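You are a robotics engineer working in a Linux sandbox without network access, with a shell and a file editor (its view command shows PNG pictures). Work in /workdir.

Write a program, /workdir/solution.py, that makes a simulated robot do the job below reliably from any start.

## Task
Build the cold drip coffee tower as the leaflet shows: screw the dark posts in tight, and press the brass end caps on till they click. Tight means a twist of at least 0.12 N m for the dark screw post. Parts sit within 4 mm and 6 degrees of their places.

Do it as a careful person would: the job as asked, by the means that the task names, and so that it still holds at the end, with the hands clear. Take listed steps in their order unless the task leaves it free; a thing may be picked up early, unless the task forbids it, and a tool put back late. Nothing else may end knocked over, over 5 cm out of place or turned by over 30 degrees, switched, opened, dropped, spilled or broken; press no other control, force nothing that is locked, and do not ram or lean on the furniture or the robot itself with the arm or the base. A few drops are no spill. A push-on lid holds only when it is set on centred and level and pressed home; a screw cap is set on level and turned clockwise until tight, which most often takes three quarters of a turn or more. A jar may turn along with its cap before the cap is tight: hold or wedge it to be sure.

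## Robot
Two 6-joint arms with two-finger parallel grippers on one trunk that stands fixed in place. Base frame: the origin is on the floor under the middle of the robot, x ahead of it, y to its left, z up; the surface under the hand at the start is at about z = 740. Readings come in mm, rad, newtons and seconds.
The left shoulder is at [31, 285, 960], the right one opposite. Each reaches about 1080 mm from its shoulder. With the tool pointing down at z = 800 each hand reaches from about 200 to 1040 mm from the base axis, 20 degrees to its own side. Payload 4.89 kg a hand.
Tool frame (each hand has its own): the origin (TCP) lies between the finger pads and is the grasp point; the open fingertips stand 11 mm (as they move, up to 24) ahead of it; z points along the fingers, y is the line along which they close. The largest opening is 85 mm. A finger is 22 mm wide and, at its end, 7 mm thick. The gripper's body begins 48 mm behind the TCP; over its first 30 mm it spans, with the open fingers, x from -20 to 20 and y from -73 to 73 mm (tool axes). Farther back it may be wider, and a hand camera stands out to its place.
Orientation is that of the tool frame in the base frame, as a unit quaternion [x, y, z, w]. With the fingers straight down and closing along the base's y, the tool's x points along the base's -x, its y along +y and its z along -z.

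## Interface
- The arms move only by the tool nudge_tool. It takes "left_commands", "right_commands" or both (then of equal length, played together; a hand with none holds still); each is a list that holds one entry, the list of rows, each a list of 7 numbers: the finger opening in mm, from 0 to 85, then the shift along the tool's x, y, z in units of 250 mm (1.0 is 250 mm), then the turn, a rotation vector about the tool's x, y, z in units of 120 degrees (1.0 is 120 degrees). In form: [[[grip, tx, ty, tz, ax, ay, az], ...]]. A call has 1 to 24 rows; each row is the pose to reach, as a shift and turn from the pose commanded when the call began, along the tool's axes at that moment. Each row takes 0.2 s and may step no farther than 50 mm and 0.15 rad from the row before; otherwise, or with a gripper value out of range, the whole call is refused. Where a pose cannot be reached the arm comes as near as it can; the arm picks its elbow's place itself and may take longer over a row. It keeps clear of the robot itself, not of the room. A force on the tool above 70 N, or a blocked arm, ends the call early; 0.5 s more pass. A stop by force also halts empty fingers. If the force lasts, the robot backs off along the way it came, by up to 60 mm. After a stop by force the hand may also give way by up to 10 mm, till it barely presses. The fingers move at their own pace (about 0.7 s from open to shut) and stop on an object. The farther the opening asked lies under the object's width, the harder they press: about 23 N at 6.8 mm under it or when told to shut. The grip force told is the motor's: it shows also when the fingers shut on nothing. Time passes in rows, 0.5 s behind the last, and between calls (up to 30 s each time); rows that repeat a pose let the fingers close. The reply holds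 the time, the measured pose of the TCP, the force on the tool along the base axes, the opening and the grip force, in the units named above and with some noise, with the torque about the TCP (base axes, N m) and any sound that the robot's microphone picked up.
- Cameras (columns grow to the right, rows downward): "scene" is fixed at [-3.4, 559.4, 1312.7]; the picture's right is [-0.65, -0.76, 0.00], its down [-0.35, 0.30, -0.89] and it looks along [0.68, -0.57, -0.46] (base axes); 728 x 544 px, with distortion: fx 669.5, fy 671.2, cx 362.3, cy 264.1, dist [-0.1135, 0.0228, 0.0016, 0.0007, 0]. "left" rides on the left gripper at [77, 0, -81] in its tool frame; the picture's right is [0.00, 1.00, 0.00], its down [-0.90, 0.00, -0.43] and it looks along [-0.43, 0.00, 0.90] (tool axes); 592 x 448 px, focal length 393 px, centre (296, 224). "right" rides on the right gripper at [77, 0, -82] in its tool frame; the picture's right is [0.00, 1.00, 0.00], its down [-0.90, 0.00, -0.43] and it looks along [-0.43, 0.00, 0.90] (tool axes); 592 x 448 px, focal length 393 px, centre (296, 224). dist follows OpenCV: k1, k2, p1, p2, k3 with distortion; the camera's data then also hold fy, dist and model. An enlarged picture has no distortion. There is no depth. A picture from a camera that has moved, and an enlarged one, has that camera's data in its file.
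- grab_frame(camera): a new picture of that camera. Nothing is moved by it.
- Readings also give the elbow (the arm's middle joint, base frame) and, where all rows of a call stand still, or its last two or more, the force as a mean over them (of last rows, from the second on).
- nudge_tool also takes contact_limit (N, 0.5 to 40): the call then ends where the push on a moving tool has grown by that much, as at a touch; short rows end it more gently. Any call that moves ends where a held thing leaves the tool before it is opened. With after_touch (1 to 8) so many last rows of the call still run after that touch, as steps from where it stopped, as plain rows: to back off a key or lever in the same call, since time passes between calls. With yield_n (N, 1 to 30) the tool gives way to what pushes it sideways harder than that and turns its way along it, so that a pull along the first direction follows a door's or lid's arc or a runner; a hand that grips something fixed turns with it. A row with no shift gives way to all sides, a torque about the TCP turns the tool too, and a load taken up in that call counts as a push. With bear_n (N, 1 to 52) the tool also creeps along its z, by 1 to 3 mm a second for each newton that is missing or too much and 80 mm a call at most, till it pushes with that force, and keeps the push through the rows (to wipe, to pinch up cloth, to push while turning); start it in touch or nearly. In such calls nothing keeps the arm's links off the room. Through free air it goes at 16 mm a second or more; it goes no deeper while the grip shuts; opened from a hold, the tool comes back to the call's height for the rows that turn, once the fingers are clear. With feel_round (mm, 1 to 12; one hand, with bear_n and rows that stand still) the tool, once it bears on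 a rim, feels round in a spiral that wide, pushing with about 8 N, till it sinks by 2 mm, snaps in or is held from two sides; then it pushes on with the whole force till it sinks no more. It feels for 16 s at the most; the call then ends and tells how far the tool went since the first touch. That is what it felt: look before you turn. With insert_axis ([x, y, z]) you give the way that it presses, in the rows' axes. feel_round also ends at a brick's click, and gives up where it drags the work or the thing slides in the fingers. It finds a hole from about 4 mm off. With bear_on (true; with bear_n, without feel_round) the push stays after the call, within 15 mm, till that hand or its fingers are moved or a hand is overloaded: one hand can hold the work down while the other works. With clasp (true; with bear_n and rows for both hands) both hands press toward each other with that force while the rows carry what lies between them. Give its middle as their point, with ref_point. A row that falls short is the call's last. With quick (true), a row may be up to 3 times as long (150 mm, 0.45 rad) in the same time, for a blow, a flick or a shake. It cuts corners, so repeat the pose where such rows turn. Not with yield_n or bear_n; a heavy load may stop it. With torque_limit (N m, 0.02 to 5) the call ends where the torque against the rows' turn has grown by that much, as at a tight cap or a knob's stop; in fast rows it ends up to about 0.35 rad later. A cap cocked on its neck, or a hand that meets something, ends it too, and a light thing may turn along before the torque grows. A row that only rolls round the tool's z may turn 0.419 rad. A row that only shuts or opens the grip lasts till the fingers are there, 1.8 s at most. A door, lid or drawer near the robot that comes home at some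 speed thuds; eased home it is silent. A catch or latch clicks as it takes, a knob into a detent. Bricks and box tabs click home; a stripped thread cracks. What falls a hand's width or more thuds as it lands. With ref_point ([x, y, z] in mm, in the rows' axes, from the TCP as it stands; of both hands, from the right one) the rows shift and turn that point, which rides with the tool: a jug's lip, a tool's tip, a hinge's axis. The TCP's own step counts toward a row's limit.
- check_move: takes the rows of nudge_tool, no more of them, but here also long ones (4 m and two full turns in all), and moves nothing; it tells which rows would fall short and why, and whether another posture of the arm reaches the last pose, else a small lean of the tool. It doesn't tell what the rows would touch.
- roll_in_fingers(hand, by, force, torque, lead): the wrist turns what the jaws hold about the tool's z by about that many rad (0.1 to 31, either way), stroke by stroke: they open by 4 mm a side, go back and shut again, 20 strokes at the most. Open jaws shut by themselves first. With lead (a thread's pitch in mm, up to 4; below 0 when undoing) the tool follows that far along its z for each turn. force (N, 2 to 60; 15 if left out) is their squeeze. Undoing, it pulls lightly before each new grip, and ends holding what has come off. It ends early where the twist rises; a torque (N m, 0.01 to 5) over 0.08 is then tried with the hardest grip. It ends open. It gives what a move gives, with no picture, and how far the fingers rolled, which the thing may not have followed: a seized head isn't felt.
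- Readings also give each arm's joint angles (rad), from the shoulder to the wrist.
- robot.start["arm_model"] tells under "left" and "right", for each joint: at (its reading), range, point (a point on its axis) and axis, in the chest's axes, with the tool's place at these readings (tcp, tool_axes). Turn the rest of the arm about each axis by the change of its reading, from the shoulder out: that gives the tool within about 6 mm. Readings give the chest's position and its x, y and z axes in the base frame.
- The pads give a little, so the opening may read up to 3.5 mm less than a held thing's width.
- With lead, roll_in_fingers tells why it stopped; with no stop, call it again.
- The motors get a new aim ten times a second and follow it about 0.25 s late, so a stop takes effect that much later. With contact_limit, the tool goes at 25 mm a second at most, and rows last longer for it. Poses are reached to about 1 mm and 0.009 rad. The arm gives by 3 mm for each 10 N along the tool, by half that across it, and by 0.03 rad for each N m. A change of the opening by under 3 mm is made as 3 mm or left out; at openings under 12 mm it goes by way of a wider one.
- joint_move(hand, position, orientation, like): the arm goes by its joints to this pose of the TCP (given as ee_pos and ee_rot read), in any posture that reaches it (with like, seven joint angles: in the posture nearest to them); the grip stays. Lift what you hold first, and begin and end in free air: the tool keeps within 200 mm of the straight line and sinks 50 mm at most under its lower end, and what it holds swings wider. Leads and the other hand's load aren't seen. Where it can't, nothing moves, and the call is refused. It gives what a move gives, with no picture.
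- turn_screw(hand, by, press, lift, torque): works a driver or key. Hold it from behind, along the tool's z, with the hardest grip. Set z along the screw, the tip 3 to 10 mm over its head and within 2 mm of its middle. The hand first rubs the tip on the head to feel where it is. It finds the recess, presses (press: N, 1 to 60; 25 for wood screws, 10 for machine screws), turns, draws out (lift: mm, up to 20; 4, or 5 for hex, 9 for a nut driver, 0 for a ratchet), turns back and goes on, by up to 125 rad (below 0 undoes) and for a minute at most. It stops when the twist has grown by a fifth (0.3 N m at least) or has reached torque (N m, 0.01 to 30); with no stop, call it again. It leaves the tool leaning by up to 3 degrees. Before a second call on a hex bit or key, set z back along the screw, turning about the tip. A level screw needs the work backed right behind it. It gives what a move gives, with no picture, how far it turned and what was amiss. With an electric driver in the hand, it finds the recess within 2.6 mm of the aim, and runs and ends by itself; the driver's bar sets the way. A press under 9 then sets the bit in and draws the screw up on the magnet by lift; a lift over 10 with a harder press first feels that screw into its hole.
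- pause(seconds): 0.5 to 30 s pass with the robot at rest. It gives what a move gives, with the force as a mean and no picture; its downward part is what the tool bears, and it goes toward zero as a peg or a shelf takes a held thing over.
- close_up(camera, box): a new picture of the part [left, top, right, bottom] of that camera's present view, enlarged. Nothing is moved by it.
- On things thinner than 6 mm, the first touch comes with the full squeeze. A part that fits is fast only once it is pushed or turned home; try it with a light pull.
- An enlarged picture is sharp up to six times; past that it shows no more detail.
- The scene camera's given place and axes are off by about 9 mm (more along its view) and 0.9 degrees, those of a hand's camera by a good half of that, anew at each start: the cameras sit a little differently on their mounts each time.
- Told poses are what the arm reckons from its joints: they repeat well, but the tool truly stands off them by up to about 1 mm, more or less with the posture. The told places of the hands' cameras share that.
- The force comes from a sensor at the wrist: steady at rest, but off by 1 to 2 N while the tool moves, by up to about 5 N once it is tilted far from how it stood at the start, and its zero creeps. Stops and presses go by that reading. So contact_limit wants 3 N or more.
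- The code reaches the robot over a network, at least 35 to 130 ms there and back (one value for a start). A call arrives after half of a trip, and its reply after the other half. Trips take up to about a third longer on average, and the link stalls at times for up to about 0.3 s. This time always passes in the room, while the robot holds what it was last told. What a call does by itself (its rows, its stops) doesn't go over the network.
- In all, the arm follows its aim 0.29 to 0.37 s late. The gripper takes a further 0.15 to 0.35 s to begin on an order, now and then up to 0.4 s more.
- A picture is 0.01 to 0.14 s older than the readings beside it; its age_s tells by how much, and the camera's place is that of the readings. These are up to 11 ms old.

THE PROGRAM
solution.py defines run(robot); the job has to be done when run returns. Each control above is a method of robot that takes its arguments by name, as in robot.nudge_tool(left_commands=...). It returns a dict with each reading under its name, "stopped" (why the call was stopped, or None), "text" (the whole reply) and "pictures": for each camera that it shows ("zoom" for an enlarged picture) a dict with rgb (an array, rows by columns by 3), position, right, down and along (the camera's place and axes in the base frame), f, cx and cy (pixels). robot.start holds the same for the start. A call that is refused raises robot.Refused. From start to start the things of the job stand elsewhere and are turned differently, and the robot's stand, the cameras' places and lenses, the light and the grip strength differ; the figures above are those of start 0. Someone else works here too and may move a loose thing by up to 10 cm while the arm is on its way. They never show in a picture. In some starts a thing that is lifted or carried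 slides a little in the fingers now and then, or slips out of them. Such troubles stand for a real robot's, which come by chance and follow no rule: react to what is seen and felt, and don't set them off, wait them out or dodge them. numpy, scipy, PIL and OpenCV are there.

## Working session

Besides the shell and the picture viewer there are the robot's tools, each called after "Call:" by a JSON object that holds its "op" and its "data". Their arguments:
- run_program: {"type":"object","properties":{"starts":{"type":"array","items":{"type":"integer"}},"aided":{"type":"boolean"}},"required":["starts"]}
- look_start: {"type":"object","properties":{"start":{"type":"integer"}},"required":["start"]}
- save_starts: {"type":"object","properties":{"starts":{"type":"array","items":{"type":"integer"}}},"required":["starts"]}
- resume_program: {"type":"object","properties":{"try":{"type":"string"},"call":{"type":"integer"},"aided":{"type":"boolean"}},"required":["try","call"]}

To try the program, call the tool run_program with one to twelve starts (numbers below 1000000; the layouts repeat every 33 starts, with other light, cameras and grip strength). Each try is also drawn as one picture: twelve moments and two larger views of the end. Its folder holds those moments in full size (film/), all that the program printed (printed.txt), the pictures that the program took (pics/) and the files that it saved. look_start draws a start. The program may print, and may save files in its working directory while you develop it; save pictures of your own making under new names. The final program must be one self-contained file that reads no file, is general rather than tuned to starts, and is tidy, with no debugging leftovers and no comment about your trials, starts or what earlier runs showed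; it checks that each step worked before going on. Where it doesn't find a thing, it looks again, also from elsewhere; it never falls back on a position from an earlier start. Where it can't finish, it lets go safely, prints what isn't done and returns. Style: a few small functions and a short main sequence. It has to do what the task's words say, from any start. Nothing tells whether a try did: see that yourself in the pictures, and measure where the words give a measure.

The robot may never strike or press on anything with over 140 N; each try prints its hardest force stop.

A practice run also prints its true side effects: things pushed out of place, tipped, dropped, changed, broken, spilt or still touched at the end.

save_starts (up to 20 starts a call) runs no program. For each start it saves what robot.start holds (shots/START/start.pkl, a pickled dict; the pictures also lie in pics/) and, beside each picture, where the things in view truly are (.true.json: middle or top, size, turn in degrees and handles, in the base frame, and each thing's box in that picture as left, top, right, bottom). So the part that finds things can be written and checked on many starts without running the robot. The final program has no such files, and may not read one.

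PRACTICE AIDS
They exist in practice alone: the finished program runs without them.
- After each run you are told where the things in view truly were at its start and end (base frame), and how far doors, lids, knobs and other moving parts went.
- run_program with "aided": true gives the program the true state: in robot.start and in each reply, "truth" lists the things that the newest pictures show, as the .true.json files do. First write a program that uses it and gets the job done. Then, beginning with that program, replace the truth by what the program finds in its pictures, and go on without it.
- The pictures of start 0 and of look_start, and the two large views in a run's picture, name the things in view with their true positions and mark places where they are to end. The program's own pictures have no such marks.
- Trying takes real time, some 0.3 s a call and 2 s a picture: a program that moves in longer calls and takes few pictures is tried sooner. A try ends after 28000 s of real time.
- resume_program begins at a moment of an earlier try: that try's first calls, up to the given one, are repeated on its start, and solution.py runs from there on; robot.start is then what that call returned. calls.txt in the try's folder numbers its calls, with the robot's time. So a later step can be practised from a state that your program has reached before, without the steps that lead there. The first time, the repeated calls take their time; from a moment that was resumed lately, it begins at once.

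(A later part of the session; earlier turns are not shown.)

```bash
cd /workdir && wc -l dev/p*.py && cat dev/p7_task.py
```

```text
   69 dev/p1_geometry.py
  242 dev/p2_kinds.py
  266 dev/p3_vision.py
  210 dev/p4_search.py
  138 dev/p5_arm.py
  320 dev/p6_plan.py
  535 dev/p7_task.py
    9 dev/plot.py
 1789 total


# ---------------------------------------------------------------- looking round

def sweep(room, again=False):
    """Pictures of the whole table, each hand taking its own side; again, they are taken from other places."""
    rows = [(x, y) for x, ys in ((550, (330, 550, 110)), (760, (110, 330, 550)), (970, (550, 330, 110))) for y in ys]
    views = []
    for hand in sorted(room.hands, key=lambda h: abs(h.pose[1, 3])):
        make_way(room, hand)
        hand.set_grip(85)
        for k, (x, y) in enumerate(rows):
            point = np.array([x - 60 * again, hand.side * (y - 110 * again), TABLE])
            views += look(room, hand, point, 470, 35 * DEG * ((k + again) % 3 - 1))
    return views


def lacking(room, kinds):
    return [kind for k, kind in enumerate(kinds) if kinds[:k].count(kind) >= len(room.of_kind(kind))]


def seek(room, views, kinds, **standards):
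    """Finds in these pictures the things that are not known yet."""
    hints = [room.goal(seat) for seat in room.seats if room.of_kind(BASE) and seat.part not in room.things]
    for kind in lacking(room, kinds):
        thing = find(kind, views, room.table, room.things, hints[:1], **standards)
        room.things += [thing] if thing else []


def search(room, views, kinds):
    """Seeks them, with more pictures from other places if these don't show them all."""
    seek(room, views, kinds)
    if lacking(room, kinds):
        views += sweep(room, again=True)
        seek(room, views, kinds)


def close_looks(room, thing):
    """Pictures of the thing from near and from three sides."""
    hand = max(room.hands, key=lambda h: h.side * thing.middle[1])
    make_way(room, hand)
    hand.set_grip(85)
    return [view for yaw in (-75, 0, 75) for view in look(room, hand, thing.middle, 190 + thing.kind.size, yaw * DEG)]


def examine(room, views, parts):
    """Adds close pictures of these parts to the views, and finds anew how they lie."""
    for part in parts:
        views += close_looks(room, part)
    room.things = room.others(*parts)
    seek(room, views, KIT, least=FAIR, enough=CERTAIN)


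def search_closely(room, views):
    """Searches for what is lacking, and makes sure from near of each part that it finds or suspects."""
    known, visited = list(room.things), []
    search(room, views, KIT)
    for _ in range(4):
        found = list(room.things)
        seek(room, views, KIT, least=SEEN)
        unsure = [t for t in room.others(*known) if isinstance(t.kind, Round)
                  and all(norm(t.middle - place) > 40 for place in visited)]
        room.things = [t for t in room.things if t in found or t in unsure]
        if not unsure:
            return
        visited += [t.middle for t in unsure]
        examine(room, views, unsure)


def taken_by(hand, views):
    return [view for view in views if view.hand is hand]


def first_survey(room):
    """Learns the cameras' colours and mounts, the table's extent and where everything is."""
    views = sweep(room)
    for hand in room.hands:
        hand.table_tint = table_tint(taken_by(hand, views))
    room.table = table_top(views)
    room.things = rough_boards(views, room.table)
    for hand in 2 * room.hands:
        calibrate(hand, taken_by(hand, views), room.things, [])
    search(room, views, BOARDS)
    if lacking(room, BOARDS):
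        raise Trouble('the base and the plates are not all in sight')
    room.table = table_top(views)
    search(room, views, KIT)
    room.things += [Thing(BATTEN, plate.pose @ pose((x, 0, -14))) for plate in room.of_kind(PLATE) for x in (-50, 50)]
    room.floor = TABLE
    for hand in room.hands[::-1]:
        make_way(room, hand)
        plate = max(room.of_kind(PLATE), key=lambda t: hand.side * t.middle[1])
        for yaw in (-110, -40, 40, 110):
            views += look(room, hand, plate.middle, 240, yaw * DEG)
        calibrate(hand, taken_by(hand, views), room.of_kind(BASE, PLATE), room.things)
    recheck(room, views)
    search_closely(room, views)


def recheck(room, views):
    """Refits everything to the pictures, and forgets what is no longer where it was."""
    tower = room.tower()
    if tower and follow(tower, facing(tower[0], views), room.things, sliding(12, 10 * DEG)) < SEEN:
        room.things.remove(tower[0])
        base = find(BASE, views, room.table, room.others(*tower), [])
        room.things += [base] if base else []
        for seat in room.seats:
            if base and seat.part in tower:
                seat.part.pose = room.goal(seat)
    for thing in room.others(*room.of_kind(BATTEN, BASE)):
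        near = facing(thing, views)
        if thing in tower:
            gone = thing.kind.colours[0] != 'glass' and match([thing], near, room.things) < SEEN / 2
        else:
            gone = not follow([thing], near, room.things, leeway(thing, 8)) > (FOUND + SURE) / 2
        if gone or thing.doubted:
            room.things.remove(thing)
    room.measured_by = None


def survey(room):
    views = sweep(room)
    recheck(room, views)
    search_closely(room, views)


def measure_tower(room, hand, views, screens, reach):
    """Fits the tower to pictures of this hand; gives the match."""
    tower = room.tower()
    plain = [thing for thing in tower if thing.kind in (BASE, PLATE, DARK_POST, PALE_POST)]
    before = tower[0].pose
    score = follow(plain, views, screens, sliding(reach, reach / 2 * DEG))
    for thing in tower:
        if thing not in plain:
            thing.pose = tower[0].pose @ inv(before) @ thing.pose
    room.measured_by = hand if score > SEEN else room.measured_by
    return score


def inspect_tower(room, hand):
    make_way(room, hand)
    top = max(thing.pose[2, 3] for thing in room.tower() if thing.kind in (BASE, PLATE))
    views = look(room, hand, np.r_[room.tower()[0].middle[:2], top + 10], 340)
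    if measure_tower(room, hand, views, room.things, 8) < SEEN:
        raise Trouble('the tower is not where it was')


def seams_shown(post, view):
    """How sharply brass begins and ends in the picture just where it does on the post."""
    near, total = unit(apply(inv(post.pose), view.pose[:3, 3]) * [1, 1, 0]), 0.0
    for sign, z, radii in SEAMS.get(post.kind, ()):
        below, above, *bounds = view.pixels(apply(post.pose, UP * z + [-UP, UP, *np.outer(radii, near)]))
        way = unit(above - below)
        at = max(bounds, key=lambda pixel: pixel @ way)
        patch = np.arange(1, 11)[:, None, None] * way + np.outer([-3, 0, 3], way[::-1] * [1, -1])
        brass = [sample(view.colour(('brass',)), at + side * patch).mean() for side in (1, -1)]
        total += sign * (brass[0] - brass[1]) if view.shows(at, 10) else 0.4
    return total


def pinch_height(tool, width):
    """The height along a part at which the fingertips are, given the tool's pose in the part's frame."""
    return apply(tool, UP * finger_tip(width))[2]


def slide_of(hand, view):
    """The part in the fingers as it has slid along itself since it was gripped, and how far that is."""
    first, held = hand.first_sight
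    gripped = Thing(hand.load.kind, first.tool @ held)
    before, pinch = edges_in([gripped], [first], []), UP * pinch_height(inv(held), hand.width)

    def slipped(slide, swing, tool=view.tool):
        return Thing(gripped.kind, tool @ held @ pose(pinch, (0, swing, 0)) @ pose(-pinch - UP * slide))

    def likeness(slip):
        part, motion = slipped(*slip), slipped(*slip, first.tool).pose @ inv(gripped.pose)
        as_before = [e.telling((e.pattern(first, e.points) * e.pattern(view, apply(motion, e.points))).mean(1), gripped)
                     for e in before]
        as_shaped = [e.telling(e.pattern(view, e.points)[:, 6:11].max(1), part) for e in edges_in([part], [view], [])]
        return sum(as_before) + 0.15 * sum(as_shaped) + 0.02 * seams_shown(part, view) - 2e-5 * abs(slip[0]) - 0.02 * abs(slip[1])

    swung = product(np.arange(12, 36, 0.5), np.arange(-16, 17) * DEG) if gripped.kind in SEAMS else ()
    swung = sorted(swung, key=lambda slip: -seams_shown(slipped(*slip), view))[:80]
    slip = max([*product(np.arange(-4, 36, 0.5), [0]), *swung], key=likeness)
    return slipped(*slip), slip[0]


def swing_of(part, view):
    """The part as it has swung or shifted between the pads, if the picture clearly shows that, and by what angle."""
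    x, y, z = view.tool[:3, :3].T
    pivot, none = apply(view.tool, UP * 10), np.zeros(3)
    freedom = np.array([[*10 * x, *none], [*10 * z, *none], [*none, *4 * DEG * y], [*y, *none]])
    guesses = [copy(part) for _ in range(23)]
    for guess, angle in zip(guesses, np.linspace(-66, 66, 23) * DEG):
        displace([guess], pivot, np.r_[none, angle * y])
        fit([guess], [view], [], freedom, pivot)
    unmoved = copy(part)
    refine([unmoved], [view], [], freedom / [[10], [10], [4], [1]], pivot)
    best = max(guesses, key=lambda guess: np.nan_to_num(match([guess], [view], [])))
    best = best if match([best], [view], []) > max(0.35, match([unmoved], [view], [])) + 0.15 else part
    return best, norm(turn_of(best.pose @ inv(part.pose)))


def inspect_load(hand, view):
    """Sees how the part sits in the fingers now; gives it as it stands in the room."""
    part, hand.slide = slide_of(hand, view)
    part, swing = swing_of(part, view) if hand.levered else (part, 0)
    hand.load = Thing(part.kind, inv(view.tool) @ part.pose)
    if swing > 12 * DEG:
        raise Trouble(f'the {part.kind.name} has swung round in the fingers')
    return part


# ---------------------------------------------------------------- handling

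PITCH, THREAD, TIGHT = 1.25, 8.0, 0.2     # the dark posts' thread: mm a turn, length, and N m to reach
CARRIERS = {BASKET: FUNNEL, SCREEN: BASKET, LID: GLOBE}
SIDESTEPS = [(0, 0), (0, 0), (2, 0), (-2, 0), (0, 2), (0, -2), (4, 0), (-4, 0), *product((2.5, -2.5), repeat=2), (6, 0), (-6, 0)]


def reach_for(room, plan):
    """Brings the open fingers round the part, having seen from near that it is there."""
    hand, thing, expected = plan.hand, plan.thing, plan.thing.pose
    room.tried.append(plan)
    thing.doubted = True
    make_way(room, hand)
    hand.set_grip(min(plan.hold.opening, 85))
    travel(room, hand, backed(plan.pick), feel=50)
    if not follow([thing], [hand.picture()], room.things, leeway(thing, 7)) > (FAIR if len(room.tried) < 4 else SEEN):
        raise Trouble(f'the {thing.kind.name} is not where it was')
    aim = thing.pose @ inv(expected) @ plan.pick
    hand.move(backed(aim, 45), 1.0, step=5, contact_limit=12)
    hand.glide(aim, 4, contact_limit=8)
    if norm(hand.pose[:3, 3] - aim[:3, 3]) > 4:
        raise Trouble(f'the fingers met something on their way to the {thing.kind.name}')


def pick_up(room, plan):
    hand, thing = plan.hand, plan.thing
    reach_for(room, plan)
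    hand.levered = abs(pinch_height(plan.hold.tool, plan.hold.width) - thing.kind.middle[2]) * np.sin(tilt_of(thing.pose)) > 8
    hand.set_grip(plan.hold.width - SQUEEZE * (1 + hand.levered))
    if hand.squeeze < 1 or abs(hand.width - plan.hold.width) > 5:
        raise Trouble(f'the fingers did not close on the {thing.kind.name}')
    room.things.remove(thing)
    hand.load, hand.came_from = Thing(thing.kind, inv(plan.hold.tool)), raised(hand.pose, plan.lift)
    hand.first_sight = hand.picture(), hand.load.pose
    hand.move(hand.came_from, step=6)


def aim_at(hand, goal):
    """The pose of the tool, turned as little as may be, that puts the part in the fingers at the goal."""
    part = hand.pose @ hand.load.pose
    spin = yaw_of(inv(goal) @ part)
    spin -= wrap(spin, np.pi) if hand.load.kind is PLATE else 0
    return goal @ upright(0, 0, 0, spin) @ inv(hand.load.pose)


def lower(hand, aim):
    """Goes down till the part bears on something; gives how far above the aim that is."""
    for _ in range(2):
        if hand.pose[2, 3] < aim[2, 3] + 8 or not hand.glide(raised(aim, 5), 3, contact_limit=6):
            if not hand.glide(raised(aim, -10), 1.2, contact_limit=5):
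                return -np.inf
        if hand.pose[2, 3] < aim[2, 3] + 2:
            break
    return hand.pose[2, 3] - aim[2, 3]


def release(room, hand):
    """Opens the fingers and backs away."""
    if hand.load:
        room.things.append(Thing(hand.load.kind, hand.pose @ hand.load.pose))
        room.things[-1].doubted, hand.load = True, None
    hand.set_grip(min(hand.width + SPARE, 85))
    hand.glide(backed(hand.pose), 8, contact_limit=15)


def put_down(room, hand, above):
    """Takes the part to that pose, sets it down on what is beneath and lets go."""
    travel(room, hand, above)
    hand.glide(raised(above, TABLE - above[2, 3]), 3, contact_limit=5)
    release(room, hand)


def screw_tight(hand, foot, stroke):
    """Turns the post that stands between the fingers clockwise, stroke by stroke, till it is tight."""
    start, turned, slack = hand.pose, 0.0, hand.twist

    def at(angle):
        return pose(foot - UP * min(PITCH * (turned + angle) / (2 * np.pi), THREAD)) @ upright(0, 0, 0, -angle) @ pose(-foot) @ start

    angles = np.linspace(0, stroke, int(stroke / 0.13) + 2)[1:]
    while turned < 1.5 * 2 * np.pi * THREAD / PITCH:
        hand.grip = 0.0
        stopped = hand.play([hand.pose] + [at(a) for a in angles], torque_limit=TIGHT)
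        if abs(hand.width - 22) > 3:
            raise Trouble('the post is no longer between the fingers')
        for _ in range(12 * stopped):
            if hand.twist - slack > TIGHT:
                return
            hand.play([pose(foot) @ upright(0, 0, 0, -0.04) @ pose(-foot) @ hand.pose])
        angle = wrap(yaw_of(start) - yaw_of(hand.pose) - stroke / 2) + stroke / 2
        start = raised(start, -max(hand.slide, 0) * (turned == 0))
        back = [raised(at(a), -PITCH * (angle - a) / (2 * np.pi)) for a in np.linspace(angle, 0, len(angles) + 2)[1:]]
        hand.grip = 33.0
        hand.play([hand.pose] + back)
        turned, slack = turned + angle, hand.twist
    raise Trouble('the post does not get tight')


def press_home(hand):
    """Presses the cap down till it clicks; tells whether it did."""
    hand.set_grip(0)
    for force in (14, 24):
        if 'snap' not in hand.heard and 'click' not in hand.heard:
            hand.glide(raised(hand.pose, -14), 0.8, contact_limit=force)
    return 'snap' in hand.heard or 'click' in hand.heard


def seat_goal(room, seat, view, load):
    """Where the part belongs: in the mouth of the part below it if it has one, else at its place over the base."""
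    goal = room.goal(seat)
    for below in room.of_kind(CARRIERS.get(seat.kind)):
        seen = copy(below)
        follow([seen], [view], room.others(below) + [load], sliding(2.5))
        goal = moved(goal, [*(seen.middle - goal[:3, 3])[:2], 0])
    return goal


def fit_in(room, plan, seat):
    """Lowers the held part into its seat; where it catches, tries again a little to the side."""
    hand, start, heights = plan.hand, THREAD * (seat.kind is DARK_POST), []
    travel(room, hand, raised(plan.place, plan.drop))
    for ahead, aside in SIDESTEPS:
        view = hand.picture()
        load = inspect_load(hand, view)
        if seat.kind is not PLATE and measure_tower(room, hand, [view], room.things + [load], 4) < SEEN:
            raise Trouble('the tower is not where it was')
        goal = seat_goal(room, seat, view, load)
        closing = hand.pose[:3, 1] * [1, 1, 0]
        aim = aim_at(hand, moved(goal, ahead * np.cross(UP, closing) + aside * closing + start * UP))
        hand.move(raised(aim, plan.drop - start), 0.6, step=6)
        hand.heard = ''
        heights.append(lower(hand, aim))
        if -10 < heights[-1] < 4.5 and (seat.kind is not CAP or press_home(hand)):
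            return goal
        hand.move(raised(aim, plan.drop - start), step=6)
        if heights.count(-np.inf) == 3:
            for below in room.of_kind(CARRIERS.get(seat.kind)):
                below.doubted = True
            break
    raise Trouble(f'the {seat.kind.name} does not go into its place')


def confirm(room, hand, seat, part):
    """Sees that the part is in its seat, from above too if the first picture leaves a doubt, and notes it there."""
    views = [hand.picture()]
    measure_tower(room, hand, views, room.things, 5)
    seated = Thing(seat.kind, room.goal(seat))
    if not follow([part], views, room.things, sliding(4)) > 0.55:
        part.pose = seated.pose
        views += look(room, hand, part.middle, 190 + part.kind.size)
        follow([part], views, room.things, sliding(4))
    astray = norm(part.middle - seated.middle) > 4
    part.doubted = not match([seated if astray else part], views, room.others(part)) > FAIR
    if part.doubted:
        raise Trouble(f'the {seat.kind.name} is not seen in its place')
    seat.part, room.tried = part, []
    if astray or seat.kind in (DARK_POST, PALE_POST, CAP):
        part.pose = seated.pose


def install(room, plan, seat):
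    """Brings one part to its seat, makes it fast and sees that it is there."""
    hand = plan.hand
    if room.measured_by is not hand:
        inspect_tower(room, hand)
    goal = room.goal(seat)
    if seat.kind is DARK_POST and norm(plan.thing.middle - apply(goal, DARK_POST.middle)) < THREAD + 2:
        reach_for(room, plan._replace(pick=moved(plan.place, plan.thing.pose[:3, 3] - goal[:3, 3])))
        part, hand.slide = plan.thing, 0.0
    else:
        pick_up(room, plan)
        goal = fit_in(room, plan, seat)
        part, hand.load = Thing(seat.kind, hand.pose @ hand.load.pose), None
        room.things.append(part)
    if seat.kind is DARK_POST:
        screw_tight(hand, part.pose[:3, 3], plan.stroke)
    release(room, hand)
    part.pose = goal
    confirm(room, hand, seat, part)


def stopovers(room, thing):
    """Poses in which the part may be set down for a while: on its holder or upright first, then less and less so."""
    kind, things = thing.kind, room.others(thing)
    yield from (T for T in perches(kind, room.others(*room.tower()))
                if all(norm(t.middle - apply(T, kind.middle)) > 40 for t in things if t.kind.tilts[1:]))
    spots = np.array([(x, y, TABLE + 45) for x in np.arange(room.table[:, 0].min() + 70, 850, 30) for y in range(-480, 481, 30)])
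    room_at = np.min([t.gap(spots) for t in things] + [norm(spots - room.tower()[0].middle) - 130], 0)
    merit, best = np.minimum(room_at, 110) - 0.06 * norm(spots - [620, 0, TABLE]), []
    for spot in spots[np.argsort(-merit)]:
        best += [spot] if len(best) < 4 and all(norm(spot - other) > 120 for other in best) else []
    tilts = [0] * (kind is not DARK_POST) + [30, 60] * (kind in (SCREEN, LID)) + kind.tilts[1:3]
    for tilt, (x, y, _) in product((tilt for tilt in tilts if tilt < 140), best):
        for yaw in (180, 120, 240, 60, 300, 0) if tilt else (0,):
            yield resting(kind, x, y, TABLE, tilt * DEG, yaw * DEG)


def way_aside(room, thing, goal):
    """A plan and a pose that put the part out of the way and, given a goal, make a better start for it; or None."""
    options, later, at_least = grips(room, thing), room.having(room.others(thing)), None
    for spot in stopovers(room, thing) if thing.kind is not PLATE else ():
        plan = best_plan(room, options, spot)
        if plan and (goal is None or tilt_of(spot) < tilt_of(thing.pose) - 0.7
                     or easiest(later, grips(later, Thing(thing.kind, spot)), goal, thing.kind is DARK_POST)):
            return plan, spot
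        at_least = at_least or plan and (plan, spot)
    return at_least


def set_aside(room, thing, goal=None):
    """Moves the part to such a pose; tells whether there was one."""
    plan, spot = way_aside(room, thing, goal) or (None, None)
    if plan:
        pick_up(room, plan)
        travel(room, plan.hand, raised(plan.place, plan.drop))
        inspect_load(plan.hand, plan.hand.picture())
        aim = aim_at(plan.hand, spot)
        plan.hand.move(raised(aim, plan.drop), 1.0, step=6)
        lower(plan.hand, aim)
        release(room, plan.hand)
        examine(room, [], room.things[-1:])
    return bool(plan)


def off_base(room, thing):
    """How far beside the base the thing is; 0 or less if it is on or over it."""
    return BASE.gap(apply(inv(room.tower()[0].pose), thing.middle) * [1, 1, 0])


def in_the_way(room, thing):
    """Whether a loose part lies on the tower, or so near that it could not be taken once the tower has grown."""
    empty = [seat for seat in room.seats if seat.part not in room.things]
    turn = next((k for k, seat in enumerate(empty) if seat.kind is thing.kind), 0)
    if turn == 0 or off_base(room, thing) > 150:
        return False
    grown = [Thing(seat.kind, room.goal(seat)) for seat in empty[:turn]]
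    later = room.having(room.things + grown)
    return off_base(room, thing) <= 0 or not (thing.kind is PALE_POST or best_plan(later, grips(later, thing), room.goal(empty[turn])))


def make_room(room):
    for thing in room.others(*room.tower()):
        if isinstance(thing.kind, Round) and in_the_way(room, thing):
            set_aside(room, thing)


def advance(room, seat):
    """One move towards filling the seat: puts a part in, or lays one where it is easier to take."""
    goal = room.goal(seat)
    loose = [t for t in room.others(*room.tower()) if t.kind is seat.kind]
    if not loose:
        raise Trouble(f'no {seat.kind.name} is to be found')
    loose = [t for t in loose if norm((t.pose - goal)[:2, 3]) < 25] or [t for t in loose if off_base(room, t) <= 0] or loose
    plan = best_plan(room, grips(room, *loose), goal, seat.kind is DARK_POST)
    if plan:
        install(room, plan, seat)
    elif not any(set_aside(room, thing, goal) for thing in loose):
        raise Trouble(f'the {seat.kind.name} can not be brought to its place')


def clear_hand(room, hand):
    """Puts back what the hand still holds and draws it away."""
    if hand.load:
        hand.glide(raised(hand.pose, 40), 6)
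        put_down(room, hand, hand.came_from)
    elif room.clearance(hand, hand.pose[None], hand_balls(hand.width), room.things)[0] < 20:
        release(room, hand)


def seats_on(base):
    """The leaflet's steps, one part at a time; of four like parts the farthest goes in first."""
    return [Seat(kind, (x, y, z)) for kind, places, z in STEPS
            for x, y in sorted(places, key=lambda place: -apply(base.pose, [*place, 0])[0])]


def build(room):
    """Fills the seats in their order; after any trouble it looks at the whole table again."""
    tries, upset, fresh = Counter(), False, True
    while True:
        seat = next((seat for seat in room.seats if seat.part not in room.things), None)
        if seat is None or tries[seat] == 20:
            return
        tries[seat] += 1
        try:
            if upset:
                for hand in room.hands:
                    clear_hand(room, hand)
                survey(room)
                upset, fresh = False, True
            elif not room.of_kind(BASE):
                raise Trouble('the base is not to be found')
            elif fresh:
                make_room(room)
                fresh = False
            else:
                advance(room, seat)
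        except Trouble as trouble:
            print(f'Trouble: {trouble}.')
            upset = True


def withdraw(room):
    """Ends with both hands empty and away from the work, as far as that can be done."""
    for hand in sorted(room.hands, key=lambda h: h.side * h.pose[1, 3]):
        for step in (clear_hand, lambda room, hand: hand.load and put_down(room, hand, hand.pose), park):
            try:
                step(room, hand)
            except Trouble as trouble:
                print(f'Trouble: {trouble}.')


def run(robot):
    room = Room(robot)
    try:
        first_survey(room)
        room.seats = seats_on(*room.of_kind(BASE))
        build(room)
    except Trouble as trouble:
        print(f'Stopped: {trouble}.')
    withdraw(room)
    missing = [seat.kind.name for seat in room.seats if seat.part not in room.things]
    print('The tower is built.' if room.seats and not missing else f'Not built in: {", ".join(missing) or "any part"}.')
```

```bash
cd /workdir && cat dev/p6*.py
```

```text
# ---------------------------------------------------------------- planning

BACK_OFF = 70.0   # how far behind a grip the hand stops to look


def backed(tool, distance=BACK_OFF):
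    return tool @ pose((0, 0, -distance))


def raised(tool, height):
    return moved(tool, UP * height)


class Seat:
    """A place in the tower, and the part that has been put there."""

    def __init__(self, kind, offset):
        self.kind, self.offset, self.part = kind, pose(offset), None


class Room:
    """What is known of the table and the things on it."""

    def __init__(self, robot):
        self.hands = [Hand(robot, 'left', 1), Hand(robot, 'right', -1)]
        self.things, self.seats, self.measured_by = [], [], None
        self.tried = []               # the plans that were begun for the seat in hand
        self.table = np.array([[430, -600, TABLE], [1130, 600, TABLE]])
        self.floor = TABLE + 220      # the hands keep this high until the table has been seen

    def others(self, *things):
        return [t for t in self.things if t not in things]

    def having(self, things):
        """The room as it would be with just these things in it."""
        room = copy(self)
        room.things = things
        return room

    def of_kind(self, *kinds):
        return [t for t in self.things if t.kind in kinds]

    def tower(self):
        return self.of_kind(BASE) + [seat.part for seat in self.seats if seat.part in self.things]

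    def goal(self, seat):
        return self.of_kind(BASE)[0].pose @ seat.offset

    def gaps(self, centres, radii, things):
        """The least distance from each set of balls to the table, the walls and these things, up to 40 mm."""
        x, y, z = np.moveaxis(centres, -1, 0)
        (_, right, _), (back, left, _) = self.table.min(0), self.table.max(0)
        gaps = np.min([z - self.floor, back - x, left + 220 - y, y - right + 220], 0)
        low, high = centres.min((0, 1)) - 120, centres.max((0, 1)) + 120
        for thing in things:
            middle, size = thing.middle, thing.kind.size
            if (middle + size > low).all() and (middle - size < high).all():
                near = norm(centres - middle) < radii + size + 40
                gaps[near] = np.minimum(gaps[near], thing.gap(centres[near]))
        return np.minimum((gaps - radii).min(-1), 40)

    def clearance(self, hand, tools, balls, things):
        """For each pose of the tool: the room around the balls that ride on it and around the arm."""
        centres = np.einsum('nij,bj->nbi', tools[:, :3, :3], balls[:, :3]) + tools[:, None, :3, 3]
        arm, radii = arm_posture(hand.side, tools)[:2]
        centres, radii = np.concatenate([centres, arm], 1), np.r_[balls[:, 3], radii]
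        to_parked_arm = np.maximum(hand.side * centres[..., 1] + 360, 1110 - centres[..., 2]) - radii
        return np.minimum(self.gaps(centres, radii, things), to_parked_arm.min(-1))


def hanging(part):
    """Balls that fill the part, and the room below it that it would take up after sliding in the fingers."""
    balls = part.balls()
    return np.vstack([balls, balls - [0, 0, max(8, part.kind.height / 5), 0]])


def way_cost(room, hand, waypoints, balls):
    """The length of a way, counting tight places and those where a load could fall far many times; infinite if barred."""
    legs = [np.linspace(a, b, 2 + int(norm((b - a) * [1, 1, 1, 150, 200, 200]) / 14))[1:] for a, b in zip(waypoints, waypoints[1:])]
    tools = tool_pose(np.vstack([waypoints[0], *legs]))
    _, _, strain, roll = arm_posture(hand.side, tools)
    if np.isinf(strain[3:]).any() or abs(np.diff(roll)).max() > 1:
        return np.inf
    gaps = room.clearance(hand, tools, balls, room.things)
    if gaps.min() < min(6, gaps[0] - 1, gaps[-1] - 1):
        return np.inf
    cost = 1 + 30 * ramp(gaps, 35, 0) ** 3
    if hand.load:
        x, _, z = (tools @ hand.load.pose)[:, :3, 3].T
        cost = cost / 2 + ((z - TABLE) / 200) ** 2 + 3 * ramp(x - room.table[:, 0].min(), 80, -20)
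    return cost.sum() + 2 * len(legs)


def low_ways(start, goal):
    """Ways that cross low and climb only when they are near the goal."""
    bearing = np.arctan2(*(start - goal)[1::-1])
    for z, turn, away, late in product(start[2] + np.array([0, 30, 70, 120, 170]), (0, -0.8, 0.8), (70, 120, 180), (0, 1)):
        near = goal[:2] + away * np.array([np.cos(bearing + turn), np.sin(bearing + turn)])
        if z < goal[2] - 40:
            yield [start, np.r_[start[:2], z, start[3:]], np.r_[near, z, (start if late else goal)[3:]], np.r_[near, goal[2:]], goal]


def ways(start, goal, loaded):
    """Lists of ways from start to goal: first straight, or up, across and down; then by other stops."""
    low, top = sorted([start[2], goal[2]])
    over = [[start, np.r_[start[:2], z, start[3:]], np.r_[goal[:2], z, goal[3:]], goal]
            for z in [*top + np.array([0, 30, 60, 100, 150, 210, 280]), *np.arange(low + 60, top - 30, 70)]]
    yield [[start, goal], *over, *(low_ways(start, goal) if loaded else ())]
    chance = np.random.default_rng(0)
    for _ in range(6):
        batch = []
        for _ in range(40):
            ends = [q + chance.uniform(0, 1) * np.r_[-120 * tool_pose(q[None])[0, :3, 2], 0, 0, 0] for q in (start, goal)]
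            z, inward = top + chance.uniform(0, 300), chance.uniform(0, 200, 2)
            stops = [np.r_[q[0] - d * (q[0] > 560), q[1], z, q[3:]] for q, d in zip((start, goal), inward)]
            middle = (stops[0] + stops[1]) / 2 + chance.normal(0, [100, 100, 40, 0.3, 0.2, 0])
            batch.append([start, *(q for q in (ends[0], stops[0], middle, stops[1], ends[1]) if chance.random() < 0.6), goal])
        yield batch


def route(room, hand, goal):
    """The stops by which the hand, with what it holds, gets round everything known to the goal; or None."""
    balls = hand_balls(hand.width)
    if hand.load:
        load = hanging(Thing(hand.load.kind, hand.pose @ hand.load.pose))
        balls = np.vstack([balls, np.c_[apply(inv(hand.pose), load[:, :3]), load[:, 3]]])
    best, best_cost = None, np.inf
    for batch in ways(hand.config(hand.pose), hand.config(goal), hand.load):
        for way in batch:
            way = [way[0]] + [b for a, b in zip(way, way[1:]) if norm(b - a) > 0.01]
            cost = way_cost(room, hand, way, balls) if len(way) > 1 else 0
            best, best_cost = (way, cost) if cost < best_cost else (best, best_cost)
        if best_cost < 170:
            break
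    return best


def travel(room, hand, goal, feel=0.0):
    """Takes the hand to the goal; over the last feel mm it goes slowly and stops at a touch."""
    stops = route(room, hand, goal)
    if stops is None:
        raise Trouble(f'the {hand.name} hand has no free way')
    if feel and len(stops) > 1:
        stops[-1] = stops[-1] + (stops[-2] - stops[-1]) * min(1, feel / max(norm((stops[-2] - stops[-1])[:3]), 1))
    for stop in stops[1:]:
        hand.move(tool_pose(stop[None])[0], 5.0)
    if feel:
        hand.move(goal, 5.0, step=5, contact_limit=12)


def park(room, hand):
    spot = upright(450, 450 * hand.side, 1150) @ DOWN
    if norm(hand.pose[:3, 3] - spot[:3, 3]) > 10:
        travel(room, hand, spot)


def make_way(room, hand):
    for other in room.hands:
        if other is not hand:
            park(room, other)


def look(room, hand, point, distance, yaw=0.0):
    """A picture of the point from about that far and with about that yaw."""
    q = np.array([[0, 0, 0, yaw + a, tilt, 0, d] for a in np.arange(-60, 61, 20) * DEG
                  for tilt in np.arange(-20, 41, 10) * DEG for d in distance * np.array([0.85, 1, 1.15])])
    tools = tool_pose(q[:, :6])
    cameras = tools @ hand.mount
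    tools[:, :3, 3] = point - q[:, 6:] * cameras[:, :3, 2] - cameras[:, :3, 3]
    gaps = room.clearance(hand, tools, hand_balls(hand.width), room.things)
    cost = arm_posture(hand.side, tools)[2] + abs(q[:, 3] - yaw) + 2 * abs(q[:, 4] + 10 * DEG) + 3 * abs(q[:, 6] / distance - 1)
    cost = np.where(gaps > 25, cost, np.inf)
    if np.isinf(cost.min()):
        return []
    travel(room, hand, tools[cost.argmin()])
    return [hand.picture()]


Hold = namedtuple('Hold', 'tool width opening cost')
SPINS = np.array([upright(0, 0, 0, a * DEG) for a in range(0, 360, 15)])


def plate_holds():
    """One finger in the middle hole and one on the long or the short edge."""
    for (x, y, yaw), width, cost in (((0, 41, 0), 41.8, 0), ((56, 0, 90), 72, 1)):
        for flip, (tilt, depth) in product((0, 180), [(tilt, 14) for tilt in range(-24, 25, 8)] + [(-6, 2), (0, 3), (6, 2)]):
            turn = upright(x, y, 5, (yaw + flip) * DEG) @ pose(turn=(0, -tilt * DEG, 0)) @ DOWN
            yield Hold(backed(turn, finger_tip(width) - depth), width, width + SPARE, cost + abs(tilt) / 8 + (14 - depth) / 2)


def round_holds(kind):
    """Both pads flat against one of the part's bands, at every tilt and depth that the hand has room for."""
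    for (low, high), tilt, depth in product(kind.bands, range(-180, 180, 15), (2, 7, 13, 20)):
        for z in np.linspace(low + 1, high - 1, 2 + int((high - low) / 12)):
            turn = pose(UP * z, (0, -tilt * DEG, 0)) @ DOWN
            pad = apply(turn, [(x, 0, depth - back) for x in np.arange(-10, 11) for back in np.arange(1.5, 36)])
            half = np.sqrt(np.maximum(kind.radius_at(pad[:, 2]) ** 2 - pad[:, 0] ** 2, 0))
            width, touched = 2 * half.max(), pad[half > half.max() - 0.3, 2]
            if touched.min() < low or touched.max() > high or width < 2 * kind.radius_at(z) - 0.3:
                continue
            tool, shut, wide = backed(turn, finger_tip(width) - depth), hand_balls(width)[PADS:], hand_balls(width + SPARE)
            tests = [(tool, shut)] + [(backed(tool, d), wide) for d in (0, 15, 30)]
            if all((kind.gap(apply(T, balls[:, :3])) > balls[:, 3] + 0.5).all() for T, balls in tests):
                overlap = high - pad[abs(pad[:, 0]) < 4, 2].min()
                cost = 1.5 * ramp(np.ptp(touched), 28, 4) + 2 * ramp(overlap, 26, 4) + ramp(depth, 8, 2)
                cost += 2 * (low != kind.bands[0][0])
                yield Hold(tool, width, width + SPARE, cost)
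                if depth == 7:
                    yield Hold(tool, width, width + SPARE / 2, cost + 4)


@lru_cache(None)
def holds(kind):
    return sorted(plate_holds() if kind is PLATE else round_holds(kind), key=lambda hold: hold.cost)


def alike(hold, other):
    return hold.tool[:3, 2] @ other.tool[:3, 2] > 0.99


def aims(kind, where, hold):
    """The poses of the tool that have this hold on the part at that pose."""
    return where @ SPINS[::12 if kind is PLATE else 1] @ hold.tool


def awkwardness(hand, tools):
    return arm_posture(hand.side, tools)[2] + 3 * (1 + tools[:, 2, 2]) + 4 * abs(tools[:, 2, 1])


def rise_of(room, kind, where, things):
    """How far the part has to be raised from that pose to be well clear."""
    balls, heights = hanging(Thing(kind, where)), np.arange(35, 136, 10)
    gaps = room.gaps(balls[:, :3] + heights[:, None, None] * UP, balls[:, 3], things)
    return heights[np.argmax(gaps >= min(15, gaps.max() - 1))]


def aim_costs(room, hand, tools, hold, rise, things):
    """How awkward each of these poses is for gripping or letting go; infinite where it can't be done."""
    stages = [tools, backed(tools, 20), backed(tools, 45), backed(tools), raised(tools, rise / 2), raised(tools, rise)]
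    cost = np.max([awkwardness(hand, T) for T in stages[::3] + stages[-1:]], 0)
    able = np.isfinite(cost)
    if able.any():
        balls, poses = hand_balls(hold.opening, hold.width), np.concatenate([T[able] for T in stages])
        tips, rest = (room.clearance(hand, poses, b, things).reshape(6, -1).min(0) for b in np.split(balls, [PADS]))
        cost[able] += np.where((tips > 1.5) & (rest > 3), 2 * ramp(tips, 5, 1) + 4 * ramp(rest, 18, 2) ** 2, np.inf)
    return cost


def stroke_costs(costs):
    """For turning clockwise from each aim through those before it: the cost, and the angle that is free."""
    worst = np.maximum.accumulate([np.roll(costs, k) for k in range(11)], 0)[3:]
    angles = np.arange(3, 11) * 15 * DEG
    totals = worst + 3 / angles[:, None]
    return totals.min(0), angles[totals.argmin(0)]


class Grip:
    """One hold of one hand on a part as it lies; picks are the poses of the tool that have it."""

    def __init__(self, room, thing, lift, hand, hold):
        self.room, self.thing, self.lift, self.hand, self.hold = room, thing, lift, hand, hold
        self.picks = aims(thing.kind, thing.pose, hold)
        self.cost = hold.cost + sum(0.7 * (plan.hand is hand) * (1 + alike(plan.hold, hold)) for plan in room.tried[1:])
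        self.least = self.cost + awkwardness(hand, self.picks).min()

    @cached_property
    def costs(self):
        things = self.room.others(self.thing)
        return self.cost + aim_costs(self.room, self.hand, self.picks, self.hold, self.lift, things)


Plan = namedtuple('Plan', 'cost hand thing hold pick lift place drop stroke')


def grips(room, *parts):
    """All ways to take one of the parts, those that promise most first."""
    lifts = [rise_of(room, part.kind, part.pose, room.others(part)) for part in parts]
    options = [Grip(room, part, lift, hand, hold)
               for part, lift in zip(parts, lifts) for hand, hold in product(room.hands, holds(part.kind))]
    return sorted((grip for grip in options if grip.least < np.inf), key=lambda grip: grip.least)


def easiest(room, options, goal, screwed):
    """The easiest pair of a grip and a pose for letting go at the goal, or None."""
    best, drop = Plan(np.inf, *[None] * 8), None
    for grip in options:
        hand, hold, kind, things = grip.hand, grip.hold, grip.thing.kind, room.others(grip.thing)
        places = aims(kind, goal, hold)
        least = awkwardness(hand, places).min() + 1.1 * screwed
        if grip.least + least >= best.cost or grip.costs.min() + least >= best.cost:
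            continue
        drop = drop or rise_of(room, kind, goal, things)
        to_place, strokes = aim_costs(room, hand, places, hold, drop, things), np.zeros(len(places))
        if screwed:
            to_place, strokes = stroke_costs(to_place)
        rolls = [arm_posture(hand.side, T)[3] for T in (grip.picks, places)]
        costs = grip.costs[:, None] + to_place + 0.1 * (abs(rolls[0][:, None] - rolls[1]) + abs(rolls[0][:, None]))
        i, j = np.unravel_index(costs.argmin(), costs.shape)
        if costs[i, j] < best.cost:
            best = Plan(costs[i, j], hand, grip.thing, hold, grip.picks[i], grip.lift, places[j], drop, strokes[j])
    return best if best.hand else None


def has_ways(room, plan):
    """Whether the hand finds its way to the part, and with the part to the goal."""
    empty, full = copy(plan.hand), copy(plan.hand)
    empty.width = plan.hold.opening
    full.width, full.pose, full.load = plan.hold.width, raised(plan.pick, plan.lift), Thing(plan.thing.kind, inv(plan.hold.tool))
    return route(room, empty, backed(plan.pick)) and route(room.having(room.others(plan.thing)), full, raised(plan.place, plan.drop))


def best_plan(room, options, goal, screwed=False):
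    """The easiest way to bring a part to the goal by one of these grips, or None."""
    for _ in range(4):
        plan = easiest(room, options, goal, screwed)
        if plan is None or has_ways(room, plan):
            return plan
        options = [grip for grip in options if grip.hand is not plan.hand or not alike(grip.hold, plan.hold)]
```

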